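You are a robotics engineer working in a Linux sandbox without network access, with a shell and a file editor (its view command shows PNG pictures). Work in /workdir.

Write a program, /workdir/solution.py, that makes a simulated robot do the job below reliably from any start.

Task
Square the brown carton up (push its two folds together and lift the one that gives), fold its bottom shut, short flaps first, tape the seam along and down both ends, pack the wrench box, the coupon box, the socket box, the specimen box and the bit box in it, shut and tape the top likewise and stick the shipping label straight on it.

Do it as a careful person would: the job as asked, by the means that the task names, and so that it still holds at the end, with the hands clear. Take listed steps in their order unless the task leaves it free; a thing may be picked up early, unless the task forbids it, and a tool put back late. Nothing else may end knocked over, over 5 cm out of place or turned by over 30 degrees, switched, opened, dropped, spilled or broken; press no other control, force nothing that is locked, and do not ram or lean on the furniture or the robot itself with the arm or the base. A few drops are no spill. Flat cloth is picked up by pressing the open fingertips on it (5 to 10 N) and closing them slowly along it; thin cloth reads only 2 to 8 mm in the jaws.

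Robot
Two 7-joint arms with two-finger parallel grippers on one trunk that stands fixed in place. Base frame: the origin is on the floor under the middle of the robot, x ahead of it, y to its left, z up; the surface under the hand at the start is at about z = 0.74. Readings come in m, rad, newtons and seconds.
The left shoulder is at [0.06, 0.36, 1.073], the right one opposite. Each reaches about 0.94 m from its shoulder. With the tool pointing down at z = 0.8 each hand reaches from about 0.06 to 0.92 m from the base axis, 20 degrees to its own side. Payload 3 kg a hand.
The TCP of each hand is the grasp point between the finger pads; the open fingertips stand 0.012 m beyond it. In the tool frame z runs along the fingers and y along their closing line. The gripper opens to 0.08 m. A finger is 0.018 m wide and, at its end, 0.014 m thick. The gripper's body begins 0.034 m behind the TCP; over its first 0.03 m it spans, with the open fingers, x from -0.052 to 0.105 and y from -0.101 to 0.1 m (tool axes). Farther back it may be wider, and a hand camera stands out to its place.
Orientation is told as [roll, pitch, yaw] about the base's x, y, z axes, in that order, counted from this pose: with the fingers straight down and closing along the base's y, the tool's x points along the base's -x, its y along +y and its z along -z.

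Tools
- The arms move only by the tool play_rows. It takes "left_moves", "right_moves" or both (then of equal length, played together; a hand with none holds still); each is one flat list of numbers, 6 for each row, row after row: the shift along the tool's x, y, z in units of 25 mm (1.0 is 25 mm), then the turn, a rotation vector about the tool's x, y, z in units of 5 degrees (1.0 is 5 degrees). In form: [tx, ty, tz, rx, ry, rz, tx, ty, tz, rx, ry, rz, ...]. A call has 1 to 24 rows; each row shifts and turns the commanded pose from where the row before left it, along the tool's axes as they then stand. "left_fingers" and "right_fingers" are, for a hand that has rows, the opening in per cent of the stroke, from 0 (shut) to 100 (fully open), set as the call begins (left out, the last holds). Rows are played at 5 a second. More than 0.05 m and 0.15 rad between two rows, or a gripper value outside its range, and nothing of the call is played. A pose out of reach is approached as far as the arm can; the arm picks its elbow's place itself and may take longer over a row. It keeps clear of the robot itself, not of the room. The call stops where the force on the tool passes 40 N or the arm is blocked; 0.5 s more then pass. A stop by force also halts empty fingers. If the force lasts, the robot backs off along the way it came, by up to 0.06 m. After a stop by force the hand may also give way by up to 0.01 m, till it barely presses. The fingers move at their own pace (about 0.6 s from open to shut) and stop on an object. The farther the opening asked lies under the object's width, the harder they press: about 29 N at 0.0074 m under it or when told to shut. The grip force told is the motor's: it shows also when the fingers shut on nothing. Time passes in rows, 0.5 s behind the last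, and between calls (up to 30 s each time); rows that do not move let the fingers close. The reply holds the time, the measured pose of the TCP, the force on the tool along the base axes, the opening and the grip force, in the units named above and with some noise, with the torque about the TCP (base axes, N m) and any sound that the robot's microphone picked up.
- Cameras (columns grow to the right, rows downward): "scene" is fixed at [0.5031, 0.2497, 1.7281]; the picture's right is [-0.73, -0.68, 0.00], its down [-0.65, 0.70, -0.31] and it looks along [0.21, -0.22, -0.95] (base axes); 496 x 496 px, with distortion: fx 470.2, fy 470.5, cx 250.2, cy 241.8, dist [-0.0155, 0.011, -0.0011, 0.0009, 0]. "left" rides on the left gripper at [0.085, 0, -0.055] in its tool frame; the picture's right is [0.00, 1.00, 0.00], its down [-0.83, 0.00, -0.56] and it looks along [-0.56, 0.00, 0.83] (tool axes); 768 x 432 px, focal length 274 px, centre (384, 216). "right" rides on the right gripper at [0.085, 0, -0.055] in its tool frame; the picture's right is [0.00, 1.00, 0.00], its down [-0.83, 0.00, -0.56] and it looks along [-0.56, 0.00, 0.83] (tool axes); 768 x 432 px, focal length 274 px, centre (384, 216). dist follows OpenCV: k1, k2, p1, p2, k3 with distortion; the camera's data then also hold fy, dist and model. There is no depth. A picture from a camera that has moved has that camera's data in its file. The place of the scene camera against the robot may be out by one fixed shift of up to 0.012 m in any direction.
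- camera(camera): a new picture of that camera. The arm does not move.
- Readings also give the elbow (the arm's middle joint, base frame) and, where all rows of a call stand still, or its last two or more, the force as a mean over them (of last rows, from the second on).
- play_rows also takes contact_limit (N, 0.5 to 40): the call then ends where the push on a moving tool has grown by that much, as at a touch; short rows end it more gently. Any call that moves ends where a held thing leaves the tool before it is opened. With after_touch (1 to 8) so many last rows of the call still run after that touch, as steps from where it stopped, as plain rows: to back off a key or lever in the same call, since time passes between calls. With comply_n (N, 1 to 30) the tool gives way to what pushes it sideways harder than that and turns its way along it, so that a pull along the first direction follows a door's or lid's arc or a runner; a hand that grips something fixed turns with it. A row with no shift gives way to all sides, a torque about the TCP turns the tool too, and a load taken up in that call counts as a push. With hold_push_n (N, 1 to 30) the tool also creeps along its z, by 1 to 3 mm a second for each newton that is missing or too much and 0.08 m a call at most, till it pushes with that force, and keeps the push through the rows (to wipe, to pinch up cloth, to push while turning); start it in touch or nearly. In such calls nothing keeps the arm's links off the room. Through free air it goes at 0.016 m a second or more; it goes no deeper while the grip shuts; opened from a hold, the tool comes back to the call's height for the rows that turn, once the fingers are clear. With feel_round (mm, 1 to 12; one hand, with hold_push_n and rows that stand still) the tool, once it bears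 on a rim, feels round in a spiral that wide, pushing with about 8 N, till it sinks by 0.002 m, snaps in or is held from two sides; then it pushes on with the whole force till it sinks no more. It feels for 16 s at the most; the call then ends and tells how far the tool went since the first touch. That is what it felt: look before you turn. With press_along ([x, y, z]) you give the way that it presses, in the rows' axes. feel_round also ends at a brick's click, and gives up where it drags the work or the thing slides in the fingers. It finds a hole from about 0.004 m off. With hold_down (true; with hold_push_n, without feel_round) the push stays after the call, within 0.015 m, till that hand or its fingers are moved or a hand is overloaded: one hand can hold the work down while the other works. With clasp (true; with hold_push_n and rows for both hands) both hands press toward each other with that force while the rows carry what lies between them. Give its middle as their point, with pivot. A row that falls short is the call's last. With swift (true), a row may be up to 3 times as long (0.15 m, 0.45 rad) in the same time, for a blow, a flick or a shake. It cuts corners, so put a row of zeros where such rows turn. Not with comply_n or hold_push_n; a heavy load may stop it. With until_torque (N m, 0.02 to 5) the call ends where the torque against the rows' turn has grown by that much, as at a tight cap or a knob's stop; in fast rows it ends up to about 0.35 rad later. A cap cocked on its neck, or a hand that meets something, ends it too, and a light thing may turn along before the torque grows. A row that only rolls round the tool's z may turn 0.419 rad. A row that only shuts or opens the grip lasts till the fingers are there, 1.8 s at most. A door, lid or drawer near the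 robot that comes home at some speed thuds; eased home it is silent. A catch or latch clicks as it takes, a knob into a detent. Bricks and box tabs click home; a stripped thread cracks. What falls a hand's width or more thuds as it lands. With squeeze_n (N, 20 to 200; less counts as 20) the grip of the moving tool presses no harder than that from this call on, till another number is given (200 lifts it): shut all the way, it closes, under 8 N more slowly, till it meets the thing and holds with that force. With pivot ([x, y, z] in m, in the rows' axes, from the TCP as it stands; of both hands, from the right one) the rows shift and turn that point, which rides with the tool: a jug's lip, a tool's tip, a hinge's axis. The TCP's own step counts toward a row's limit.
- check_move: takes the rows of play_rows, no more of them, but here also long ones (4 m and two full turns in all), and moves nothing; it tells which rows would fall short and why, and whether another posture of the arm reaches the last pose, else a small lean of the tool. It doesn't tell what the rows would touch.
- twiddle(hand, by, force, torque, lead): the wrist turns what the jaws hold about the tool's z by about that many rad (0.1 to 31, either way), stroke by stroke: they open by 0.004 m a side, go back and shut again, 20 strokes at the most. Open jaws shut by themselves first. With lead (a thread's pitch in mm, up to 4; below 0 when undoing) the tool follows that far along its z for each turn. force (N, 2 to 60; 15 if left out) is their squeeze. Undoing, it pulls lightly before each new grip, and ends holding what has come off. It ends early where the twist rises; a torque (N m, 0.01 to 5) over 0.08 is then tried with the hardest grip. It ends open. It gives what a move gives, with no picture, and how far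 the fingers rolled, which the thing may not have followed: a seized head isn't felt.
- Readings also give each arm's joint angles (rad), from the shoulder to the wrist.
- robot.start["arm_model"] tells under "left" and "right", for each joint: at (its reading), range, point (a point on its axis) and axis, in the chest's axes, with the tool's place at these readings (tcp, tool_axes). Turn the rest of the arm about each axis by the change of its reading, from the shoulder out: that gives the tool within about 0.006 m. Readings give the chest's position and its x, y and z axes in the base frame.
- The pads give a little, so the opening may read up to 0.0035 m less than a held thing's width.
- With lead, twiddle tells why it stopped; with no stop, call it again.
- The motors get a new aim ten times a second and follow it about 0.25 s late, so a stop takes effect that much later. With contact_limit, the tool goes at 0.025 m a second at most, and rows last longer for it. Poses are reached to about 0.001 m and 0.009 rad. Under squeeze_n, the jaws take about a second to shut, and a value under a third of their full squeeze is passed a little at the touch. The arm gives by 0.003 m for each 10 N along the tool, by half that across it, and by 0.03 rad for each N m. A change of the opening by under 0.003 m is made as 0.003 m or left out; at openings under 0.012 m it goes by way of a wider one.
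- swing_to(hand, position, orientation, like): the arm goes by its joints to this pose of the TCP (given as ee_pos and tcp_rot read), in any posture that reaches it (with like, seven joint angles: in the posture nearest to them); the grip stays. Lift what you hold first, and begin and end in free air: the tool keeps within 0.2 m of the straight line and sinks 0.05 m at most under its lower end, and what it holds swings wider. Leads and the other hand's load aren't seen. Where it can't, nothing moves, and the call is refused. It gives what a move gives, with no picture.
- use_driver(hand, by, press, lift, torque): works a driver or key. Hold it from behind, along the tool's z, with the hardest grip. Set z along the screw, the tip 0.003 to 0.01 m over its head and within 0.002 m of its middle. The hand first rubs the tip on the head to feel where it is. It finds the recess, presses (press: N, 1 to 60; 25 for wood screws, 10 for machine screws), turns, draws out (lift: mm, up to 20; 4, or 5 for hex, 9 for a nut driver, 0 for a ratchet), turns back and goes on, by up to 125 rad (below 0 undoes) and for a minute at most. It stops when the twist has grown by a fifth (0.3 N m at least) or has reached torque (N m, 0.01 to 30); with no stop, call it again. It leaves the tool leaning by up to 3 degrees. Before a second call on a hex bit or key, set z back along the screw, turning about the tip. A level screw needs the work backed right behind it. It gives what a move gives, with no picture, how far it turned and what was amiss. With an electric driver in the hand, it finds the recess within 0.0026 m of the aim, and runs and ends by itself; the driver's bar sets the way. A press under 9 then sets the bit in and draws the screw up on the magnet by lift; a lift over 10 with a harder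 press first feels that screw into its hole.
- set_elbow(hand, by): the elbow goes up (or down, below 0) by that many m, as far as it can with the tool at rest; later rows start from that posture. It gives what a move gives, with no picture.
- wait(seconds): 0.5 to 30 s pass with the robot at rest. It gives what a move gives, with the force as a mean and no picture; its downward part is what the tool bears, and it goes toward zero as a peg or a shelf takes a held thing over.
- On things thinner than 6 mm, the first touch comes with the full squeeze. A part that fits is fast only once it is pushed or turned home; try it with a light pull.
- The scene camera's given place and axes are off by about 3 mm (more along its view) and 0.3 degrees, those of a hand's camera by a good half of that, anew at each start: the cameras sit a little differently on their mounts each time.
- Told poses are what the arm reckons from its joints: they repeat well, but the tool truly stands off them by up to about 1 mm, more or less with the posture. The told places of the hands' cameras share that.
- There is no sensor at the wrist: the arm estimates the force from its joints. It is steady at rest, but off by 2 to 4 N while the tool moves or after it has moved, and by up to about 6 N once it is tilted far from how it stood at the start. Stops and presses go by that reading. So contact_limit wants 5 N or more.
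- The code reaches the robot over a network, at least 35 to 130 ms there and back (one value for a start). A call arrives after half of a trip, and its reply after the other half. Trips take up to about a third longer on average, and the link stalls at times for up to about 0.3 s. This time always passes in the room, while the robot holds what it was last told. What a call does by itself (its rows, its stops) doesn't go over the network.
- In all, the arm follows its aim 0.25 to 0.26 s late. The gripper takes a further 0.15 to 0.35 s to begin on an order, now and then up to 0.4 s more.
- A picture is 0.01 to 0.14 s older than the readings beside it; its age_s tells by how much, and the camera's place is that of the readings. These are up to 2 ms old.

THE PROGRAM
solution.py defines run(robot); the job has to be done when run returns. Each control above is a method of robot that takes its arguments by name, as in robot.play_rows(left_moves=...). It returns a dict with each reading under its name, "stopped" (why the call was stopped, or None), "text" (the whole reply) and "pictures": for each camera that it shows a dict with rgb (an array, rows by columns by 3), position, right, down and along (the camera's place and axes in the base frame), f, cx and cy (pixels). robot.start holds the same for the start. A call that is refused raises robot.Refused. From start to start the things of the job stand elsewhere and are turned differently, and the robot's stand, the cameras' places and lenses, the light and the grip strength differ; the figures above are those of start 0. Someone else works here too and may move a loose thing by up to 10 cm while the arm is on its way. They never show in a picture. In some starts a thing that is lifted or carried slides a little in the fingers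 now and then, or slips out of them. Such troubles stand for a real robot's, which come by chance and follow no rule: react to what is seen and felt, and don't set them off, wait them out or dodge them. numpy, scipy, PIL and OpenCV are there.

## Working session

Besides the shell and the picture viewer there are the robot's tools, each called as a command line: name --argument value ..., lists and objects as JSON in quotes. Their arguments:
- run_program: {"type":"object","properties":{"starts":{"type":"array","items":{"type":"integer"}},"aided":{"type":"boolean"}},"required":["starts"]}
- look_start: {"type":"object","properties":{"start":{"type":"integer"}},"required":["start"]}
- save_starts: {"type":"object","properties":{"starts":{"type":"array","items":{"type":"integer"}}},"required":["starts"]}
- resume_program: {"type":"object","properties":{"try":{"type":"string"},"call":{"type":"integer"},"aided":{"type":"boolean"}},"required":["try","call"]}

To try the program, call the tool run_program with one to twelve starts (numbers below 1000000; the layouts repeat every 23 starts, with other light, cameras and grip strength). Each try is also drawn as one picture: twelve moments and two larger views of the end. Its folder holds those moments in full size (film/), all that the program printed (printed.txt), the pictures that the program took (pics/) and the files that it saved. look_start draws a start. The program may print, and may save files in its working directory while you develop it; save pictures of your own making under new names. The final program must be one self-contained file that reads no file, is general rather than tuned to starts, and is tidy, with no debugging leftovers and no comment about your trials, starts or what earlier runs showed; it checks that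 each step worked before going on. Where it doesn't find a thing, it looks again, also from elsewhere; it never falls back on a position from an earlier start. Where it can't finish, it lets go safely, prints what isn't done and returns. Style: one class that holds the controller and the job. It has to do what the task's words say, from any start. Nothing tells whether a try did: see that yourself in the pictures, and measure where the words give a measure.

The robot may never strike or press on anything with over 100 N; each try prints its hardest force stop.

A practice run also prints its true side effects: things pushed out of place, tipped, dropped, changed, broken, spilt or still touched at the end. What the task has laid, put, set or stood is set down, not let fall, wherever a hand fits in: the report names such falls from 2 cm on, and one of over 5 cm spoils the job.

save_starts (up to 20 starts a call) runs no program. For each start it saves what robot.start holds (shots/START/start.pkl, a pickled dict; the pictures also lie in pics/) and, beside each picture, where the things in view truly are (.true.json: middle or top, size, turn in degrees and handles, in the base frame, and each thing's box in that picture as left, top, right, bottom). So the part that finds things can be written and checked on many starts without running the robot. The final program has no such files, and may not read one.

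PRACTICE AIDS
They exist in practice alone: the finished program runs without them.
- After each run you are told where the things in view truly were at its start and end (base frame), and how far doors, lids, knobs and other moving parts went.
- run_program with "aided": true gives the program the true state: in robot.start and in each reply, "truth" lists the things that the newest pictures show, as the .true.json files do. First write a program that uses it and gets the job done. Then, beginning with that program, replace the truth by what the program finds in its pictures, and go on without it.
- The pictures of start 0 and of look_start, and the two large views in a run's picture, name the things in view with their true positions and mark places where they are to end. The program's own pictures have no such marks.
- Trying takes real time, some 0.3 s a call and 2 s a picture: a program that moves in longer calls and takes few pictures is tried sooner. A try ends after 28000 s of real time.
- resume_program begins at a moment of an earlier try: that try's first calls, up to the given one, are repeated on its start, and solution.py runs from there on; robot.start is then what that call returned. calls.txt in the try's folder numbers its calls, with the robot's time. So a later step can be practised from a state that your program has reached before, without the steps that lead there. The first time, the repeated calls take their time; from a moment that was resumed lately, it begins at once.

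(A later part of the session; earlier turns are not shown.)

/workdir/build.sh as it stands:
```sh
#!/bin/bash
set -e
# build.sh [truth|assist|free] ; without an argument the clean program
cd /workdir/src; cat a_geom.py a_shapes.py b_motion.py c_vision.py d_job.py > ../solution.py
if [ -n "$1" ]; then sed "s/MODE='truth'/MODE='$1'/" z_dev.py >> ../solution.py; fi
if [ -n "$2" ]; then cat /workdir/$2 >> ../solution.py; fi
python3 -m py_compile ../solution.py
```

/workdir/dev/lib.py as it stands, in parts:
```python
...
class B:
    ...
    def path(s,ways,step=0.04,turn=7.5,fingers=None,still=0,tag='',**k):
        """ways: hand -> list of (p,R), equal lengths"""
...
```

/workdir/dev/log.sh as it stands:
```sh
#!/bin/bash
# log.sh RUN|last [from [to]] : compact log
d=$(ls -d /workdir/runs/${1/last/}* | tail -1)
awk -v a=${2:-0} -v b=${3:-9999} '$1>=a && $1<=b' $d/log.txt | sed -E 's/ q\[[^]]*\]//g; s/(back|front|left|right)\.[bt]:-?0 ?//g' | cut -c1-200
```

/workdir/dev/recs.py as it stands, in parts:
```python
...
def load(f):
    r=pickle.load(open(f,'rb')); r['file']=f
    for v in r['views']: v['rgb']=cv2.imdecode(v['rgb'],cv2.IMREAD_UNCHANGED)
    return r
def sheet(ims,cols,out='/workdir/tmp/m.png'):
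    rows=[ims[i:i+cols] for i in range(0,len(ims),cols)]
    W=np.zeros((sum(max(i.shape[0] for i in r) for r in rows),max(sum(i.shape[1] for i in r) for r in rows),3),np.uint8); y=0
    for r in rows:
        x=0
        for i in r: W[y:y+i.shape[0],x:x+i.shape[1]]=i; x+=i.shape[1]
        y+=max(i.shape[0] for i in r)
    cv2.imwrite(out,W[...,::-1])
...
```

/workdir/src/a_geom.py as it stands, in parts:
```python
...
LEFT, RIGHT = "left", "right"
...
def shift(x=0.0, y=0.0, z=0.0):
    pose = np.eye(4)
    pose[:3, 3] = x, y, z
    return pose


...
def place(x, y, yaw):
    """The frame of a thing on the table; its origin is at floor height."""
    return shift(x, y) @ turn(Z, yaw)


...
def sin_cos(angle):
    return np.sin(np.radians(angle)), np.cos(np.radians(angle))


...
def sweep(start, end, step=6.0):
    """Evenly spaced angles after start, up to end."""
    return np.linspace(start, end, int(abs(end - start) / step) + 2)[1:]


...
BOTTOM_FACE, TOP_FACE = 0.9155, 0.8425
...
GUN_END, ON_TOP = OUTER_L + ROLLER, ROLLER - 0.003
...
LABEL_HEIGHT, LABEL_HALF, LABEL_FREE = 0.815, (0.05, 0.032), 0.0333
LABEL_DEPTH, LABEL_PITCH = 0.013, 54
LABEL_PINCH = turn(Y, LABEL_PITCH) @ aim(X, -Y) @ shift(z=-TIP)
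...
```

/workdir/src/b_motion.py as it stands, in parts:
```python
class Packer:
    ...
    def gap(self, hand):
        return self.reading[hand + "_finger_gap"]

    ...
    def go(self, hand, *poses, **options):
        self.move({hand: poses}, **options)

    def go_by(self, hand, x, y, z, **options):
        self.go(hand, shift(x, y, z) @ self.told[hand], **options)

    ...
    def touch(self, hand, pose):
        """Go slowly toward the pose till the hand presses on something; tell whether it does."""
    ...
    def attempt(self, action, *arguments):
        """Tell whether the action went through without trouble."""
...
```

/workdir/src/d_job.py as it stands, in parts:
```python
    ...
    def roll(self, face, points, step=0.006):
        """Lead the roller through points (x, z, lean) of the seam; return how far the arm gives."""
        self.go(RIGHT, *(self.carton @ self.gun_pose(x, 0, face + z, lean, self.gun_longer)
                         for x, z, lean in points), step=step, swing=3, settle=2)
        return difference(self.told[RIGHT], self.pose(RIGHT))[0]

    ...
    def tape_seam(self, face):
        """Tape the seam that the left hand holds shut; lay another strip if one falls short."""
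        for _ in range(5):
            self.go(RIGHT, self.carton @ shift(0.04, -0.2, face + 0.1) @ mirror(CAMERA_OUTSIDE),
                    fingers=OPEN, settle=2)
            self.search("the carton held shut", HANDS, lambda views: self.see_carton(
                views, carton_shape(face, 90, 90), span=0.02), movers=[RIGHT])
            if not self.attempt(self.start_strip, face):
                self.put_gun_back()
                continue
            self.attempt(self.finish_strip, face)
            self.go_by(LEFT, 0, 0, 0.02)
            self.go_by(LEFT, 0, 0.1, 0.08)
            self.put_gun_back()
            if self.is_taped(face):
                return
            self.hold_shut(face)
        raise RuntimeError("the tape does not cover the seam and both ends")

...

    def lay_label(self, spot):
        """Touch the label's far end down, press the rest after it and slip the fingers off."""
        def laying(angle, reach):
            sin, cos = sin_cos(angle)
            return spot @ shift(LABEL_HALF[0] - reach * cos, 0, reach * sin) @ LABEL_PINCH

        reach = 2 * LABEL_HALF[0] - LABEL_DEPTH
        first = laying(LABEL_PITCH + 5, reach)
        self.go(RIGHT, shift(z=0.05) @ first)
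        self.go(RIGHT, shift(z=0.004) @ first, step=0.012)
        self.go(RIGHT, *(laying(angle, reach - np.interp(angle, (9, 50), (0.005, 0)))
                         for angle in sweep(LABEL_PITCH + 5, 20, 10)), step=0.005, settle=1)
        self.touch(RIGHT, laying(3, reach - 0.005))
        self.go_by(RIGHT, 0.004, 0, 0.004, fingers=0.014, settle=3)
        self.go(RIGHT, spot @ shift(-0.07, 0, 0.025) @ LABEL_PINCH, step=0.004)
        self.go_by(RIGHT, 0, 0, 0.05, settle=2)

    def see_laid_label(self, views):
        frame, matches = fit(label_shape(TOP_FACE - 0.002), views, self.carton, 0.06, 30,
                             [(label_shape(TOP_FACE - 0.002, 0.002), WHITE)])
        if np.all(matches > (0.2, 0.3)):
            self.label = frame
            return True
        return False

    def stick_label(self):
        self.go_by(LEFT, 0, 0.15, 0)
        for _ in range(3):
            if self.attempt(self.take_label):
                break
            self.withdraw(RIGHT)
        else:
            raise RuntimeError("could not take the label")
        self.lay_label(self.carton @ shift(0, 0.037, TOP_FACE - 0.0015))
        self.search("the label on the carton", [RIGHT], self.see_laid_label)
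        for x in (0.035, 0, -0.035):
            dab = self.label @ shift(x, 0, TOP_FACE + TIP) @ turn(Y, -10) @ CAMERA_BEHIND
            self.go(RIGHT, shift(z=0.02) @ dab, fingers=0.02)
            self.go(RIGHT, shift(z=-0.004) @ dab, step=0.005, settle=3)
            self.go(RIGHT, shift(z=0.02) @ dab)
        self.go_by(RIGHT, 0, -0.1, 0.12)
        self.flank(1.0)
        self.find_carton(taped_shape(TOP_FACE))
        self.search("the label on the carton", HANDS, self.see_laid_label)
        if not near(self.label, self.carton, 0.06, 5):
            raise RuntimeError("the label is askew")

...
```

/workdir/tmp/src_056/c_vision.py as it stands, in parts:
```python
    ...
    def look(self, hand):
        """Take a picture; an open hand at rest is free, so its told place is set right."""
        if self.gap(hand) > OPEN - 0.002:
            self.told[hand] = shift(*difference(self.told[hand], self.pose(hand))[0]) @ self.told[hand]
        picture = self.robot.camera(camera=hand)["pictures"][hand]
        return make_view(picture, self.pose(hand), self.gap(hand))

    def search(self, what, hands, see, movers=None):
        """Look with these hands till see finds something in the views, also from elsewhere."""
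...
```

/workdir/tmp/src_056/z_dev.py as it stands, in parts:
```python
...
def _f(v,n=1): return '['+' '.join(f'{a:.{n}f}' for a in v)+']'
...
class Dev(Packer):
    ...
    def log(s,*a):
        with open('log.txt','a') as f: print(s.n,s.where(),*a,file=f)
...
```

View /workdir/tmp/m.png

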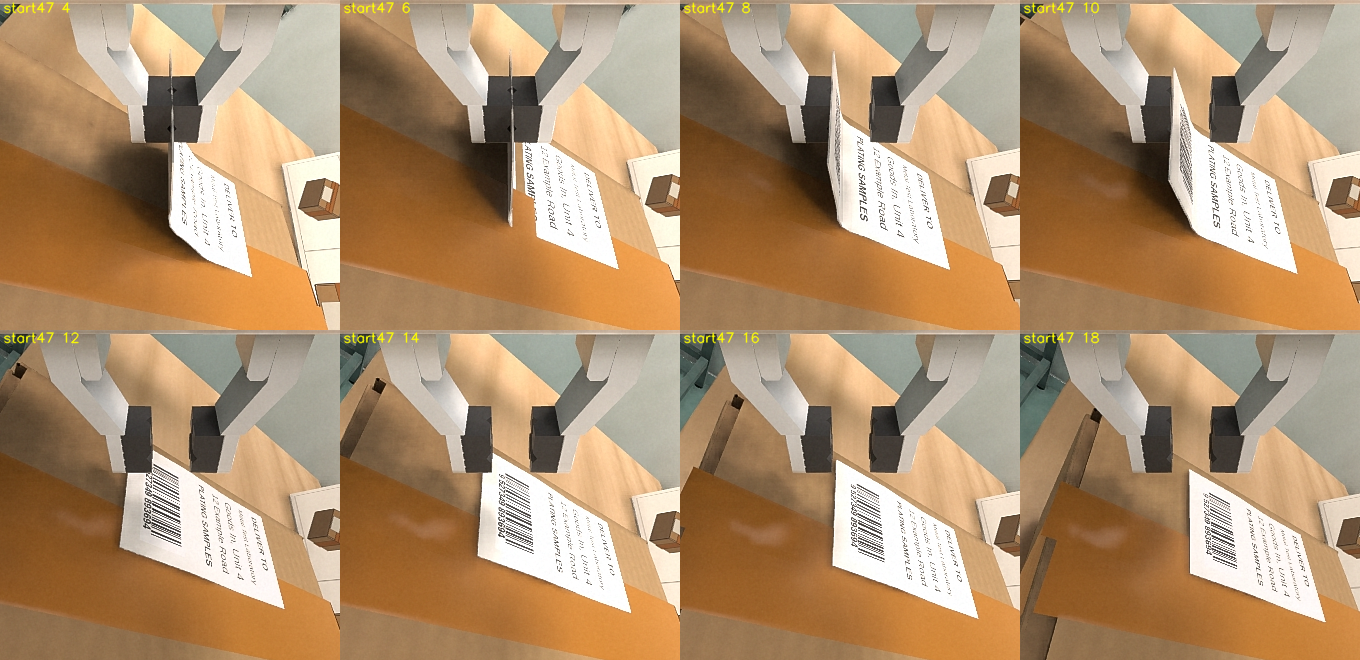

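```bash
cd /workdir; python3 - <<'E'
p='src/d_job.py'; s=open(p).read()
a=s.index('    def lay_label'); b=s.index('    def see_laid_label')
s=s[:a]+'''    def lay_label(self, spot):
        """Touch the label's far end down, press the rest after it and lever the finger off its glue."""
        def laying(angle):
            sin, cos = sin_cos(angle)
            reach = 2 * LABEL_HALF[0] - LABEL_DEPTH - np.interp(angle, (9, 50), (0.005, 0))
            return spot @ shift(LABEL_HALF[0] - reach * cos, 0, reach * sin) @ LABEL_PINCH

        first = laying(LABEL_PITCH + 5)
        self.go(RIGHT, shift(z=0.05) @ first, fingers=0, settle=3)
        self.go(RIGHT, shift(z=0.004) @ first, step=0.012)
        self.go(RIGHT, *map(laying, sweep(LABEL_PITCH + 5, 20, 10)), step=0.005, settle=1)
        self.touch(RIGHT, laying(3))
        self.go_by(RIGHT, 0, 0, -0.003, step=0.002, settle=10)
        self.go_by(RIGHT, 0.004, 0, 0.004, fingers=0.014, settle=4)
        self.go(RIGHT, spot @ shift(-0.07, 0, 0.025) @ LABEL_PINCH, step=0.003)
        self.go_by(RIGHT, 0, 0, 0.05, settle=2)

'''+s[b:]
s=s.replace('''        self.lay_label(self.carton @ shift(0, 0.037, TOP_FACE - 0.0015))
        self.search("the label on the carton", [RIGHT], self.see_laid_label)
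''','''        for _ in range(5):
            self.attempt(self.lay_label, self.carton @ shift(0, 0.037, TOP_FACE - 0.0015))
            if self.attempt(self.search, "the label on the carton", [RIGHT], self.see_laid_label):
                break
        else:
            raise RuntimeError("the label does not stay on the carton")
''')
open(p,'w').write(s)
E
cat > tmp/x2.py <<'E'

def run(robot):
    s=Dev(robot); s.carton=place(0.675,-0.066,2); s.label=place(0.9,-0.28,-7)
    s.take_label=lambda:None
    s.attempt(s.stick_label)
    print(''.join(l.split(' q[')[0].split(' ',1)[1][:130].strip()+'\n' for l in open('log.txt') if 'lay_label' in l or 'touch' in l))
    print(s.T.get('shipping label'))
E
./build.sh dev tmp/x2.py; dev/log.sh 056_start52 325 331
```

```text
325 is_taped:950 738s l e[0.1 0.0 -0.1] F[-0 -0 -0] g79.5/0 r e[2.0 1.1 1.0] F[-0 1 -2] g80.0/0
326 is_taped:951 look left
327 is_taped:951 look right
327 is_taped:951 carton ok [26] [0.667 -0.076] -0.0 moved [0 1] err [-1.2 0.1] -0.8d back.b:90 back.t:90 back.w:92 front.b:90 front.t:90 left.t:90 right.t:90 right.w:88
328 is_taped:954 742s l e[0.2 -0.3 1.2] F[-0 -0 -0] g79.5/0 r e[0.7 -0.9 0.6] F[1 0 0] g80.0/0
329 is_taped:960 look left
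330 is_taped:960 look right
331 is_taped:961 746s l e[0.1 0.4 -1.1] F[0 -1 -2] g79.5/0 r e[-0.9 1.0 -0.5] F[1 1 0] g80.0/0
```

resume_program --try "056_start52" --call 346 --aided true

```text
start 52: the program ran to its end; ended at 817 s after 25 calls; force stops 0; side effects: none; picture: runs/065_start52/film.png
truly, at the start (base frame, m): brown carton middle [0.72, -0.015, 0.742], turned -112.0 degrees; wrench box middle [0.793, 0.303, 0.751], turned 28.0 degrees; brown carton inside top [0.681, 0.001, 0.818], turned -112.0 degrees; coupon box middle [0.709, 0.163, 0.752], turned -81.0 degrees; socket box middle [0.633, 0.235, 0.756], turned -97.0 degrees; specimen box middle [0.781, 0.18, 0.755], turned -72.0 degrees; bit box middle [0.885, 0.118, 0.754], turned -72.0 degrees; shipping label middle [0.939, -0.333, 0.815], turned -94.0 degrees; brown carton right bottom flap middle [0.575, -0.151, 0.744], turned to -0.0 degrees (shut 90.0, open 0.0); brown carton back bottom flap middle [0.583, -0.122, 0.751], turned to 0.0 degrees (shut 90.0, open 0.0); brown carton back wall middle [0.663, -0.154, 0.751], turned to 178.0 degrees (shut 90.0, open 0.0); brown carton left bottom flap middle [0.654, 0.044, 0.748], turned to 0.0 degrees (shut 90.0, open 0.0); brown carton front bottom flap middle [0.64, 0.017, 0.742], turned to 0.0 degrees (shut 90.0, open 0.0); brown carton back top flap middle [0.743, -0.186, 0.751], turned to 0.0 degrees (shut 90.0, open 0.0); brown carton left wall middle [0.731, 0.013, 0.748], turned to 2.0 degrees (shut 90.0, open 0.0); brown carton left top flap middle [0.807, -0.018, 0.748], turned to 0.0 degrees (shut 90.0, open 0.0)
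truly, at the end (base frame, m): brown carton middle [0.66, 0.001, 0.79], turned 1.0 degrees; shipping label middle [0.659, -0.029, 0.84], turned -88.0 degrees; brown carton back top flap middle [0.666, -0.114, 0.838], turned to 89.8 degrees (shut 90.0, open 0.0); brown carton front top flap middle [0.661, -0.037, 0.838], turned to 90.0 degrees (shut 90.0, open 0.0); brown carton back wall middle [0.667, -0.153, 0.79], turned to 91.5 degrees (shut 90.0, open 0.0); brown carton right top flap middle [0.732, -0.075, 0.834], turned to 89.7 degrees (shut 90.0, open 0.0); brown carton left top flap middle [0.595, -0.076, 0.834], turned to 89.7 degrees (shut 90.0, open 0.0); brown carton right wall middle [0.77, -0.074, 0.79], turned to 88.5 degrees (shut 90.0, open 0.0); brown carton left wall middle [0.557, -0.078, 0.79], turned to 88.5 degrees (shut 90.0, open 0.0); red tape gun middle [0.767, -0.513, 0.769], turned 13.0 degrees; label feeder middle [0.972, -0.335, 0.777], turned -94.0 degrees; leaflet middle [1.051, 0.007, 0.873], turned -87.0 degrees
truly, parts that move: brown carton right bottom flap turns from 90 (shut) to 0 (open) degrees: -0 at the start, -0 to 153.1 on the way, 89.7 at the end; brown carton back bottom flap turns from 90 (shut) to 0 (open) degrees: 0 at the start, -2.2 to 90.4 on the way, 90 at the end; brown carton back wall turns from 90 (shut) to 0 (open) degrees: 178 at the start, 45 to 178 on the way, 91.5 at the end; brown carton left bottom flap turns from 90 (shut) to 0 (open) degrees: 0 at the start, 0 to 150 on the way, 89.7 at the end; brown carton front bottom flap turns from 90 (shut) to 0 (open) degrees: 0 at the start, 0 to 90.3 on the way, 90 at the end; brown carton back top flap turns from 90 (shut) to 0 (open) degrees: 0 at the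 start, -140.5 to 90.1 on the way, 89.8 at the end; brown carton left wall turns from 90 (shut) to 0 (open) degrees: 2 at the start, 2 to 135 on the way, 88.5 at the end; brown carton left top flap turns from 90 (shut) to 0 (open) degrees: 0 at the start, 0 to 114.2 on the way, 89.7 at the end
label [35 84] [-14 38] 0.0; label [34 53] [-3 47] -1.4; lay_label:1293 777s r e[-0.1 -0.4 0.3] F[-0 1 -0] g0.3/33
lay_label:1294 778s r e[-0.0 -0.0 0.9] F[2 0 2] g0.3/33
lay_label:1295 782s r e[0.1 0.3 0.3] F[1 1 2] g0.3/32
touch:475 785s r e[0.5 0.3 3.0] F[2 1 6] g0.3/33
lay_label:1297 788s r e[0.8 0.4 5.2] F[2 0 11] g0.3/33
lay_label:1298 790s r e[0.3 0.4 5.2] F[1 0 10] g13.6/0
lay_label:1299 794s r e[-0.3 0.7 -0.0] F[1 0 0] g14.5/0
lay_label:1300 795s r e[-0.1 -0.1 -0.0] F[1 2 -0] g14.5/0

{'name': 'shipping label', 'centre': [0.659, -0.029, 0.84], 'size': [0.064, 0.1, 0.0], 'yaw': -88.0, 'tilt': 0, 'foot_top_z': [0.84, 0.84]}
```

```bash
cd /workdir; cat runs/056_start49/printed.txt | cut -c1-1500; python3 tmp/t1.py 056_start49; dev/log.sh 056_start49 72 125
```

```text
m [40 164] m [40 166] feel 2/3.0 feel 11/1.0 G23; m [39 162] m [37 165] feel 2/4.2 feel 11/0.6 G23; m [40 163] m [38 166] feel 2/4.5 feel 11/1.4 G23; m [37 161] m [35 165] feel 2/4.1 feel 11/0.6 G23; m [37 162] m [35 166] feel 2/4.9 feel 5/2.0 G23; @ 334 ['tape_seam:1030'] Trouble in tape_seam: the tape does not cover the seam and both ends
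G0; Not done: tape the bottom, turn the carton upright, pack the boxes, shut the top, tape the top, stick the label on
056_start49/look_120 [[0.4, 0.43, 0.46, 0.41, 0.44], [0.61, 0.59, 0.52, 0.44, 0.42]]
  end 180 [0.39, 0.38, 0.36, 0.35, 0.34, 0.25]
  end 0 [-0.01, -0.01, -0.0, 0.0, 0.0, -0.0]
056_start49/look_172 [[0.41, 0.43, 0.46, 0.41, 0.45], [0.6, 0.59, 0.51, 0.45, 0.42]]
  end 180 [0.4, 0.37, 0.35, 0.36, 0.35, 0.3]
  end 0 [-0.02, -0.01, -0.0, 0.01, 0.01, 0.01]
056_start49/look_224 [[0.4, 0.42, 0.46, 0.41, 0.44], [0.59, 0.59, 0.5, 0.44, 0.43]]
  end 180 [0.4, 0.38, 0.38, 0.38, 0.35, 0.25]
  end 0 [-0.01, -0.0, 0.0, 0.0, -0.0, -0.01]
056_start49/look_276 [[0.4, 0.43, 0.45, 0.41, 0.45], [0.58, 0.57, 0.53, 0.46, 0.42]]
  end 180 [0.41, 0.4, 0.36, 0.36, 0.37, 0.29]
  end 0 [-0.02, -0.02, -0.0, 0.0, -0.0, 0.01]
056_start49/look_326 [[0.42, 0.43, 0.43, 0.41, 0.43], [0.55, 0.58, 0.52, 0.46, 0.43]]
  end 180 [0.4, 0.38, 0.37, 0.36, 0.35, 0.3]
  end 0 [-0.02, -0.0, 0.05, 0.42, 0.33, 0.03]
72 work_carton:669 look left
73 work_carton:669 look right
73 work_carton:669 carton ok [23] [19] [19] [0.674 -0.062] -1.8 moved [1 2] err [1.3 1.6] 0.1d back.b:52 back.w:92 front.b:52 front.t:1 left.b:92 left.w:88 right.b:93 right.w:88
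74 hold_shut:876 177s r e[-0.7 1.5 0.7] F[-0 2 -0] g80.0/0
75 hold_shut:877 180s l e[-0.7 -0.3 0.0] F[2 0 0] g50.0/0
76 hold_shut:878 183s l e[-0.4 -1.2 4.6] F[-1 -1 9] g49.2/0
77 tape_seam:1016 185s r e[-0.4 1.0 0.1] F[1 -2 0] g80.0/0
78 tape_seam:1018 look left
79 tape_seam:1018 look right
79 tape_seam:1018 carton ok [19] [0.672 -0.065] -2.6 moved [-2 -3] err [0.1 -0.0] -0.5d back.b:89 back.t:2 back.w:92 front.b:89 left.b:92 right.b:93 right.w:88
80 fetch_gun:898 190s r e[-1.1 -0.3 -0.1] F[-2 -0 0] g80.0/0
81 fetch_gun:899 192s r e[-1.4 -0.5 -0.2] F[-0 -1 2] g80.0/0
82 fetch_gun:900 look right
82 fetch_gun:900 gun ok [26 78] [0.929 -0.506] 15.2 moved [-1 2] err [-1.4 -3.8] -0.8d 
83 fetch_gun:902 196s r e[-0.4 -0.2 0.3] F[-1 -2 0] g60.0/0
84 fetch_gun:903 199s r e[-0.7 -0.3 -0.4] F[-1 -1 1] g60.0/0
85 fetch_gun:904 201s r e[-0.4 -0.0 -0.1] F[0 -1 2] g22.0/23
86 fetch_gun:908 look right
87 fetch_gun:909 207s r e[1.0 0.3 -0.3] F[0 -1 -7] g21.8/23
88 fetch_gun:909 211s r e[1.0 0.7 -1.1] F[-1 -2 -4] g21.8/23
89 fetch_gun:913 look right
90 start_strip:990 213s r e[1.6 -0.5 -0.7] F[-0 -1 -4] g21.8/23
91 start_strip:991 215s r e[2.8 -1.1 -0.2] F[6 -1 -4] g22.0/23
92 start_strip:992 219s r e[2.2 -0.1 -0.7] F[0 0 -5] g22.0/23
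93 start_strip:993 221s r e[1.7 -0.1 0.3] F[-1 0 -5] g22.0/23
94 start_strip:993 222s r e[2.0 0.5 3.3] F[-0 -1 3] g22.0/23 heard: rip
95 start_strip:997 225s r e[2.1 0.6 3.5] F[4 -1 2] g21.8/23 heard: rip, rip
96 finish_strip:1002 226s l e[-0.5 0.1 0.4] F[0 -1 0] g50.0/0
97 finish_strip:1003 228s l e[-0.5 0.3 0.5] F[2 -1 -1] g50.0/0
98 finish_strip:1004 230s l e[0.0 1.6 0.7] F[0 -1 1] g80.0/0
99 finish_strip:1005 232s l e[-0.2 0.8 4.4] F[0 -2 8] g80.0/0
100 finish_strip:1006 237s r e[2.1 0.7 4.5] F[2 -0 8] g22.0/23 heard: rip, rip, rip, rip
101 finish_strip:1006 242s r e[1.1 0.7 2.5] F[2 -2 2] g22.0/23 heard: rip, rip, rip
102 finish_strip:1007 248s r e[1.3 0.2 1.0] F[0 -0 -4] g21.8/23
103 finish_strip:1007 250s r e[0.9 0.7 0.8] F[1 -3 -4] g21.8/23
104 finish_strip:1009 251s r e[0.6 0.7 1.3] F[-1 -1 -3] g21.8/23
105 finish_strip:1009 253s r e[-0.1 0.7 0.6] F[-5 -0 -3] g22.0/23 heard: rip
106 finish_strip:1009 254s r e[-0.2 1.1 0.7] F[-5 0 -4] g22.4/23
107 finish_strip:1009 255s r e[-0.3 1.0 0.9] F[-6 0 -6] g23.0/23 heard: rip
108 finish_strip:1009 256s r e[-0.4 1.3 1.1] F[-7 -1 -4] g23.6/23
109 finish_strip:1010 259s r e[-1.0 0.8 1.0] F[-4 -2 -4] g23.6/23 heard: rip
110 finish_strip:1011 264s r e[1.0 0.1 1.3] F[-1 -2 -6] g22.0/23 heard: snap
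111 tape_seam:1024 265s l e[0.1 0.3 0.2] F[1 0 1] g80.0/0
112 tape_seam:1025 266s l e[-0.9 -0.5 0.6] F[2 -2 -2] g80.0/0
113 put_gun_back:925 269s r e[1.2 0.5 0.6] F[-0 -2 -5] g21.8/24
114 put_gun_back:928 273s r e[1.3 0.6 2.0] F[-0 -1 -3] g22.0/22
115 put_gun_back:930 276s r e[-0.1 -0.1 1.3] F[1 0 -2] g22.0/23
116 put_gun_back:931 278s r e[0.1 -0.1 1.3] F[0 -1 0] g21.8/24
117 put_gun_back:932 280s r e[0.2 -0.1 1.3] F[0 -1 2] g60.0/0
118 put_gun_back:933 282s r e[0.4 -0.1 1.6] F[1 -2 1] g60.0/0
119 is_taped:950 285s l e[-0.7 0.2 0.6] F[1 -1 1] g80.0/0 r e[0.7 0.1 1.3] F[2 -2 -1] g80.0/0
120 is_taped:951 look left
121 is_taped:951 look right
121 is_taped:951 carton ok [26] [0.675 -0.063] -1.3 moved [3 2] err [0.8 1.2] 0.4d back.b:90 back.w:92 front.b:90 front.t:1 left.b:92 left.w:88 right.b:92 right.w:88
122 is_taped:954 289s l e[-0.1 0.2 -0.8] F[-1 -0 -0] g80.0/0 r e[0.7 -0.2 -0.7] F[-0 -1 0] g80.0/0
123 is_taped:960 look left
124 is_taped:960 look right
125 is_taped:961 293s l e[0.6 0.0 0.2] F[-1 1 -1] g80.0/0 r e[-0.2 0.5 0.4] F[-0 0 -0] g80.0/0
```

View /workdir/tmp/m.png

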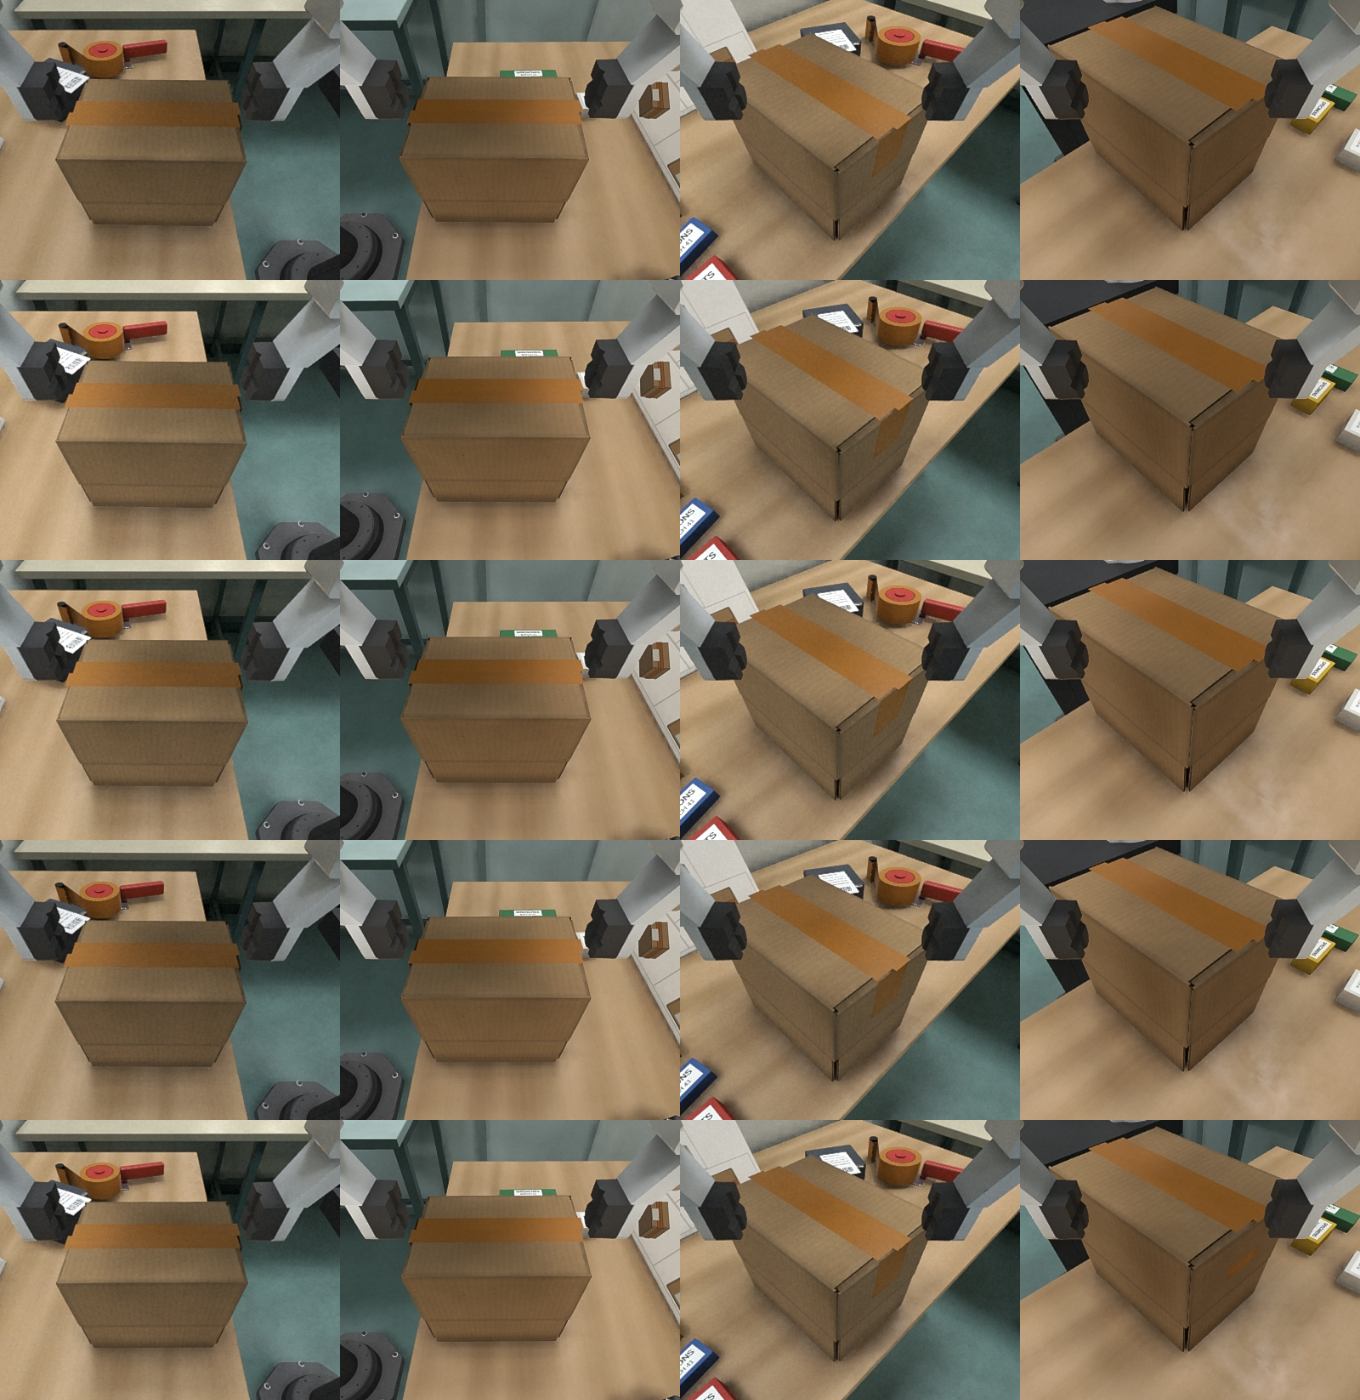

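```bash
cd /workdir; for d in runs/056_*; do python3 - $d <<'E'
import sys,re
d=sys.argv[1]; L=open(d+'/log.txt').read().split('\n')
cerr=gerr=''
for i,l in enumerate(L):
    if 'tape_seam' in l and 'carton ok' in l: cerr=l.split('err')[1][:18] if 'err' in l else '?'
    if 'fetch_gun' in l and 'gun ok' in l: gerr=l.split('err')[1][:18] if 'err' in l else '?'
    if 'start_strip:990' in l:
        o=[]
        for k in L[i:i+3]:
            m=re.search(r'e\[(\S+) \S+ (\S+)\] F\[(\S+) \S+ (\S+)\] g(\S+)',k)
            if m: o.append(f"e{m[1]:>4} F{m[3]:>2} g{m[5][:4]} r{k.count('rip')}")
        print(d[9:],l.split()[0].rjust(3),m[5][-2:],' | '.join(o),'C',cerr,'G',gerr)
E
done
```

```text
start27  90 31 e 0.9 F 4 g21.8 r1 | e 2.4 F 8 g22.2 r1 | e 1.2 F 4 g21.8 r3 C  [1.0 2.4] -1.0d b G  [-0.0 -0.7] -0.3d
start27 254 31 e 0.3 F 3 g21.8 r1 | e 2.0 F 9 g22.2 r2 | e 0.7 F 2 g21.8 r4 C  [-0.8 -1.2] 1.5d  G ?
start30 110 33 e 0.0 F 0 g21.8 r1 | e 1.6 F 8 g22.0 r1 | e 0.3 F 1 g21.8 r3 C  [0.2 1.4] -0.1d b G  [-0.1 -0.9] 0.2d 
start30 277 34 e-1.3 F 0 g21.8 r1 | e 0.6 F 7 g22.2 r2 | e-1.1 F 2 g21.8 r3 C  [0.0 -2.2] 1.0d b G ?
start31  90 29 e-0.6 F-1 g22.0 r1 | e 1.7 F 4 g22.0 r1 | e-0.1 F-1 g22.0 r3 C  [2.2 -0.2] -1.2d  G  [-1.6 -2.2] 0.0d 
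start31 255 29 e-0.7 F-1 g22.0 r1 | e 0.5 F 3 g22.0 r2 | e 0.1 F-1 g22.0 r3 C  [2.6 -6.8] 1.2d b G ?
start32  90 25 e 0.8 F-1 g22.0 r1 | e 1.7 F 1 g22.0 r1 | e 1.2 F-0 g22.0 r3 C  [-0.0 -4.1] -1.0d G  [-7.4 -2.4] -0.4d
start32 267 25 e-0.1 F-2 g22.0 r1 | e 0.6 F 3 g22.0 r2 | e 0.1 F-1 g22.0 r4 C  [3.0 -5.7] -2.7d  G ?
start34  90 25 e 1.5 F-1 g21.8 r1 | e 3.1 F 5 g22.1 r1 | e 1.2 F-0 g22.1 r2 C  [1.5 1.4] 0.1d ba G  [0.8 -0.7] 0.6d 
start34 267 25 e-0.3 F-1 g21.8 r1 | e 0.6 F 5 g22.6 r2 | e 0.0 F 0 g22.1 r4 C  [-1.3 3.2] -1.1d  G ?
start46  90 24 e 0.8 F-1 g22.0 r1 | e 2.4 F 5 g22.3 r1 | e 1.3 F-1 g22.0 r3 C  [0.6 0.9] -0.7d b G  [-0.7 -1.4] -0.5d
start47  90 31 e 1.1 F-1 g21.8 r1 | e 2.0 F 5 g22.1 r1 | e 1.1 F 0 g21.8 r3 C  [1.4 0.1] -1.2d b G  [-3.7 -5.4] -0.3d
start47 254 31 e 0.2 F-1 g21.8 r1 | e 1.8 F 4 g22.1 r2 | e 0.5 F-1 g21.8 r4 C  [-0.5 -0.3] 0.8d  G ?
start48 110 24 e 1.5 F-0 g21.9 r1 | e 3.4 F 6 g22.1 r1 | e 2.0 F 0 g21.9 r2 C  [-0.4 1.0] -1.0d  G  [-2.3 -1.0] -0.6d
start48 275 24 e 0.2 F 0 g21.9 r1 | e 1.0 F 5 g22.4 r2 | e 0.5 F-0 g21.9 r4 C  [-1.3 3.1] 1.1d b G ?
start49  90 23 e 1.6 F-0 g21.8 r1 | e 2.8 F 6 g22.0 r1 | e 2.2 F 0 g22.0 r1 C  [0.1 -0.0] -0.5d  G  [-1.4 -3.8] -0.8d
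start49 142 23 e 1.4 F-0 g21.8 r1 | e 2.6 F 5 g22.4 r1 | e 1.4 F-1 g22.0 r1 C  [-0.4 -0.8] -1.0d G  [-1.3 -1.8] -0.0d
start49 194 23 e-0.0 F-0 g21.8 r1 | e 1.4 F 5 g22.2 r1 | e 0.7 F 0 g22.0 r1 C  [-0.1 -0.3] -0.8d G  [-1.3 -2.9] -0.6d
start49 246 23 e 0.1 F-0 g21.8 r1 | e 1.7 F 4 g22.2 r1 | e 0.5 F-1 g22.0 r1 C  [-0.2 -0.9] -1.0d G  [-0.6 0.7] 0.6d 
start49 298 23 e-0.4 F-1 g21.8 r1 | e 1.3 F 4 g22.4 r1 | e 0.3 F 0 g22.0 r2 C  [0.1 -1.0] -1.0d  G  [-0.8 -2.9] -0.6d
start51  90 26 e 1.2 F 1 g21.8 r1 | e 2.8 F 6 g22.1 r1 | e 1.6 F 2 g22.1 r3 C  [-0.2 -0.0] 0.7d  G  [-1.8 -1.6] -0.4d
start51 266 26 e 0.8 F 2 g21.8 r1 | e 1.7 F 6 g22.4 r2 | e 1.5 F 1 g22.1 r4 C  [-1.3 -1.2] 0.5d  G ?
start52 109 34 e 0.7 F-1 g22.0 r1 | e 2.5 F 5 g22.0 r1 | e 0.8 F 0 g22.0 r3 C  [2.1 -1.7] -0.8d  G  [-2.9 -1.7] -0.4d
start52 299 34 e 1.6 F 0 g22.0 r1 | e 4.0 F 5 g22.0 r2 | e 2.1 F 0 g22.0 r4 C  [0.4 -0.9] 0.1d b G ?
```

```bash
cd /workdir; python3 - <<'E'
import sys,glob; sys.path.insert(0,'/workdir/dev')
from recs import *
ims=[]
for f in ['runs/056_start49/look_003_survey.pkl','runs/056_start49/look_082_fetch_gun.pkl','runs/056_start49/look_089_fetch_gun.pkl','runs/056_start49/look_120_is_taped.pkl']:
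    r=load(f); v=r['views'][0]; im=v['rgb'][::-1,::-1]
    if '120' in f: im=cv2.resize(im[10:118,250:442],None,fx=4,fy=4,interpolation=cv2.INTER_CUBIC)
    ims.append(np.ascontiguousarray(im))
    if '082' in f: print(r['T'].get('red tape gun'))
sheet(ims,2)
E
```

```text
{'name': 'red tape gun', 'centre': [0.782, -0.494, 0.769], 'size': [0.307, 0.125, 0.058], 'yaw': 16.0, 'tilt': 0, 'foot_top_z': [0.74, 0.798], 'handles': [[0.697, -0.536, 0.769]]}
```

View /workdir/tmp/m.png

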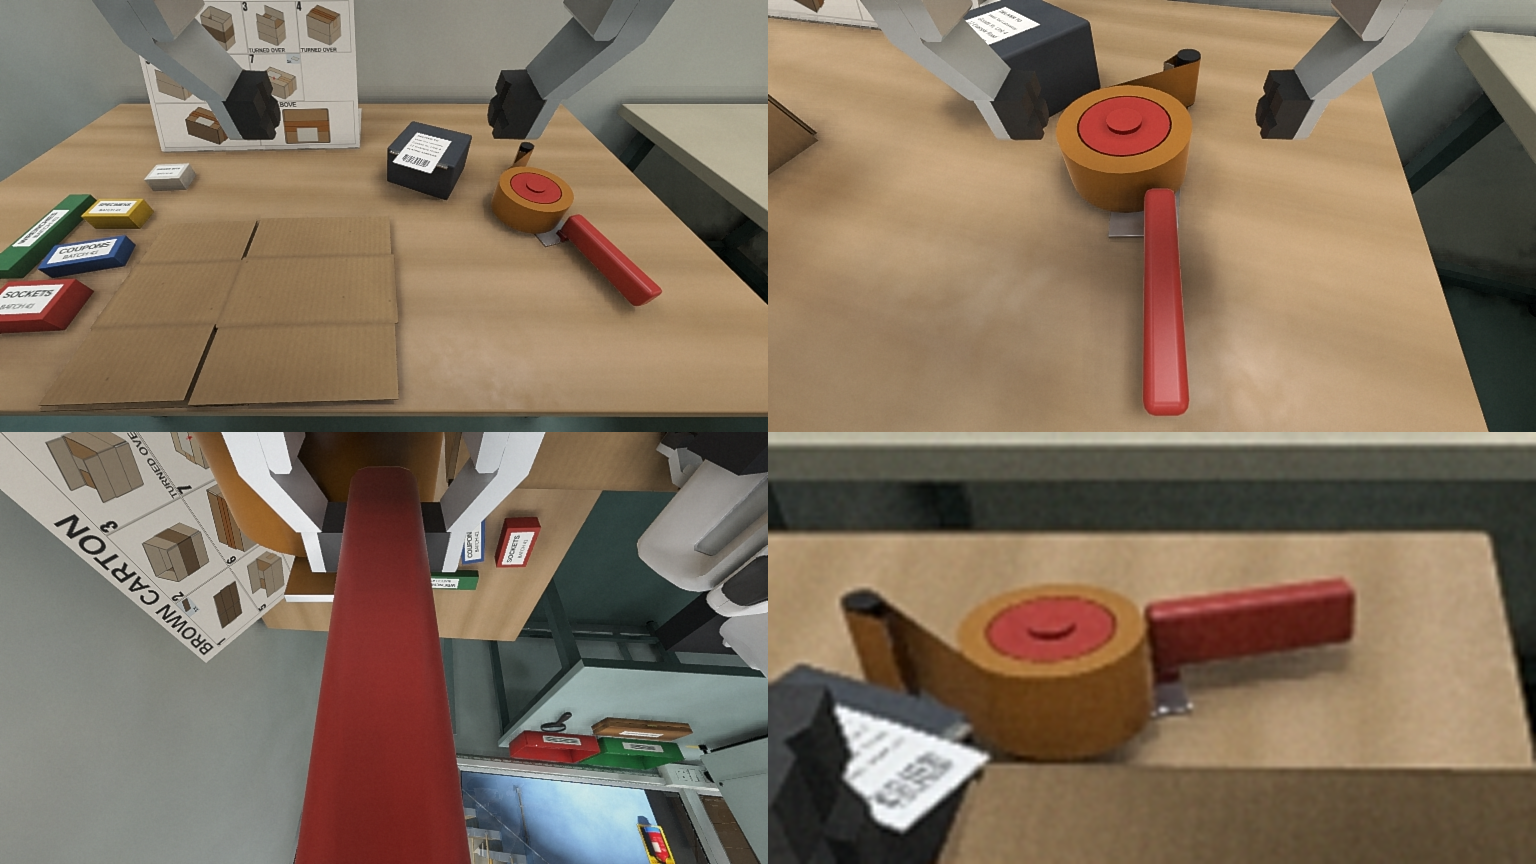

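```bash
cd /workdir; cat > tmp/x2.py <<'E'

def run(robot):
    s=Dev(robot); s.carton=place(0.672,-0.065,-2.6); face=BOTTOM_FACE
    def st(d,z,lean=0):
        e=s.roll(face,[(GUN_END-d*1e-3,z*1e-3,lean)],0.004); r=s.reading
        print(d,z,'e',_f(e*1e3),'F',_f(r['right_contact_force']),'T',_f(r['right_wrist_torque'],2),'L',_f(r['left_contact_force']),f"g{s.gap(RIGHT)*1e3:.1f}",r['text'].count(' rip'))
    for d in (-8,-2,1,4,8,12): st(d,-60)
    for z in (-50,-40,-30,-20,-10,0): st(12,z)
    s.look(LEFT); print(s.T.get('brown carton'))
E
./build.sh dev tmp/x2.py
```

```text
(no output)
```

resume_program --try "056_start49" --call 90 --aided true

```text
start 49: the program ran to its end; ended at 231 s after 13 calls; force stops 0; side effects: sp carton back bottom is still touched; sp carton front bottom is still touched; sp gun is still touched; picture: runs/066_start49/film.png
truly, at the start (base frame, m): brown carton middle [0.662, 0.001, 0.742], turned -89.0 degrees; wrench box middle [0.759, 0.273, 0.751], turned 1.0 degrees; brown carton inside top [0.62, 0.0, 0.818], turned -89.0 degrees; coupon box middle [0.714, 0.175, 0.752], turned -77.0 degrees; socket box middle [0.638, 0.181, 0.756], turned -87.0 degrees; specimen box middle [0.794, 0.185, 0.755], turned -90.0 degrees; bit box middle [0.89, 0.154, 0.754], turned -86.0 degrees; shipping label middle [0.882, -0.305, 0.815], turned -117.0 degrees; brown carton back bottom flap middle [0.579, -0.151, 0.751], turned to 0.0 degrees (shut 90.0, open 0.0); brown carton back wall middle [0.665, -0.149, 0.751], turned to 178.0 degrees (shut 90.0, open 0.0); brown carton back top flap middle [0.752, -0.147, 0.751], turned to 0.0 degrees (shut 90.0, open 0.0); brown carton front bottom flap middle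 [0.575, -0.001, 0.742], turned to 0.0 degrees (shut 90.0, open 0.0); brown carton left bottom flap middle [0.578, 0.029, 0.748], turned to 0.0 degrees (shut 90.0, open 0.0); brown carton left wall middle [0.661, 0.031, 0.748], turned to 2.0 degrees (shut 90.0, open 0.0); brown carton front top flap middle [0.748, 0.003, 0.742], turned to 0.0 degrees (shut 90.0, open 0.0); brown carton left top flap middle [0.743, 0.033, 0.748], turned to 0.0 degrees (shut 90.0, open 0.0)
truly, at the end (base frame, m): brown carton middle [0.677, 0.013, 0.864], turned 179.0 degrees; wrench box middle [0.759, 0.273, 0.751], turned 1.0 degrees; brown carton inside top [0.675, -0.064, 0.906], turned 179.0 degrees; coupon box middle [0.714, 0.175, 0.752], turned -77.0 degrees; socket box middle [0.638, 0.181, 0.756], turned -87.0 degrees; specimen box middle [0.794, 0.185, 0.755], turned -90.0 degrees; bit box middle [0.89, 0.154, 0.754], turned -86.0 degrees; shipping label middle [0.882, -0.305, 0.815], turned -117.0 degrees; brown carton right bottom flap middle [0.604, -0.064, 0.906], turned to 92.5 degrees (shut 90.0, open 0.0); red tape gun middle [0.832, -0.072, 1.055], turned 3.0 degrees; brown carton back bottom flap middle [0.669, -0.103, 0.913], turned to 89.0 degrees (shut 90.0, open 0.0); brown carton front bottom flap middle [0.676, -0.026, 0.913], turned to 88.9 degrees (shut 90.0, open 0.0); brown carton right wall middle [0.566, -0.062, 0.864], turned to 87.9 degrees (shut 90.0, open 0.0); brown carton back wall middle [0.668, -0.141, 0.864], turned to 92.1 degrees (shut 90.0, open 0.0); brown carton left bottom flap middle [0.741, -0.064, 0.907], turned to 92.2 degrees (shut 90.0, open 0.0); brown carton right top flap middle [0.566, -0.062, 0.781], turned to 0.0 degrees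 (shut 90.0, open 0.0)
truly, parts that move: brown carton back bottom flap turns from 90 (shut) to 0 (open) degrees: 0 at the start, -2.3 to 89.1 on the way, 89 at the end; brown carton back wall turns from 90 (shut) to 0 (open) degrees: 178 at the start, 45 to 178 on the way, 92.1 at the end; brown carton back top flap turns from 90 (shut) to 0 (open) degrees: 0 at the start, 0 to 3.6 on the way, 1.4 at the end; brown carton front bottom flap turns from 90 (shut) to 0 (open) degrees: 0 at the start, 0 to 89.1 on the way, 88.9 at the end; brown carton left bottom flap turns from 90 (shut) to 0 (open) degrees: 0 at the start, 0 to 152.7 on the way, 92.2 at the end; brown carton left wall turns from 90 (shut) to 0 (open) degrees: 2 at the start, 2 to 135 on the way, 88 at the end; brown carton front top flap turns from 90 (shut) to 0 (open) degrees: 0 at the start, 0 to 1.2 on the way, 0.7 at the end; brown carton left top flap turns from 90 (shut) to 0 (open) degrees: 0 at the start, 0 to 0 on the way, -0 at the end
-8 -60 e [0.2 0.6 0.1] F [-0.3 -0.1 -6.0] T [0.31 0.01 -0.20] L [1.9 -1.0 6.9] g21.8 0
-2 -60 e [0.1 0.9 0.3] F [2.3 -1.4 -5.2] T [0.34 -0.08 -0.12] L [1.7 -0.8 7.0] g22.0 0
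1 -60 e [0.8 0.7 0.7] F [3.3 -3.3 -5.6] T [0.45 -0.46 -0.21] L [1.5 -1.0 6.8] g22.0 0
4 -60 e [0.9 0.1 0.6] F [6.0 -1.9 -5.2] T [0.29 -0.63 -0.01] L [0.9 -0.5 7.0] g22.0 0
8 -60 e [1.3 0.2 0.5] F [3.7 -2.6 -6.0] T [0.41 -0.68 -0.21] L [0.6 -0.6 6.9] g22.4 0
12 -60 e [1.1 0.3 1.3] F [4.8 -1.8 -6.1] T [0.45 -0.81 -0.17] L [-0.5 -0.4 7.2] g22.8 0
12 -50 e [1.1 0.8 0.6] F [4.8 -1.3 -7.5] T [0.51 -0.69 -0.19] L [-0.5 -0.4 7.3] g22.8 0
12 -40 e [1.2 0.2 0.2] F [5.0 -1.1 -7.9] T [0.45 -0.67 -0.18] L [-0.7 -0.2 7.4] g22.8 1
12 -30 e [0.8 0.1 -0.2] F [2.7 -1.4 -7.2] T [0.48 -0.72 -0.40] L [-0.7 -0.4 7.4] g22.8 0
12 -20 e [1.3 0.5 0.0] F [3.7 -1.7 -6.8] T [0.38 -0.61 -0.16] L [-0.8 -0.3 7.1] g22.8 1
12 -10 e [1.0 0.6 -0.5] F [3.2 -1.7 -7.4] T [0.48 -0.69 -0.20] L [-0.7 -0.4 7.2] g22.8 0
12 0 e [0.7 -0.2 0.3] F [4.8 -0.9 -6.6] T [0.41 -0.59 -0.14] L [-0.8 -0.5 7.2] g22.8 1
{'name': 'brown carton', 'centre': [0.677, 0.013, 0.864], 'size': [0.21, 0.096, 0.004], 'yaw': 179.0, 'tilt': 90, 'foot_top_z': [0.816, 0.912]}
```

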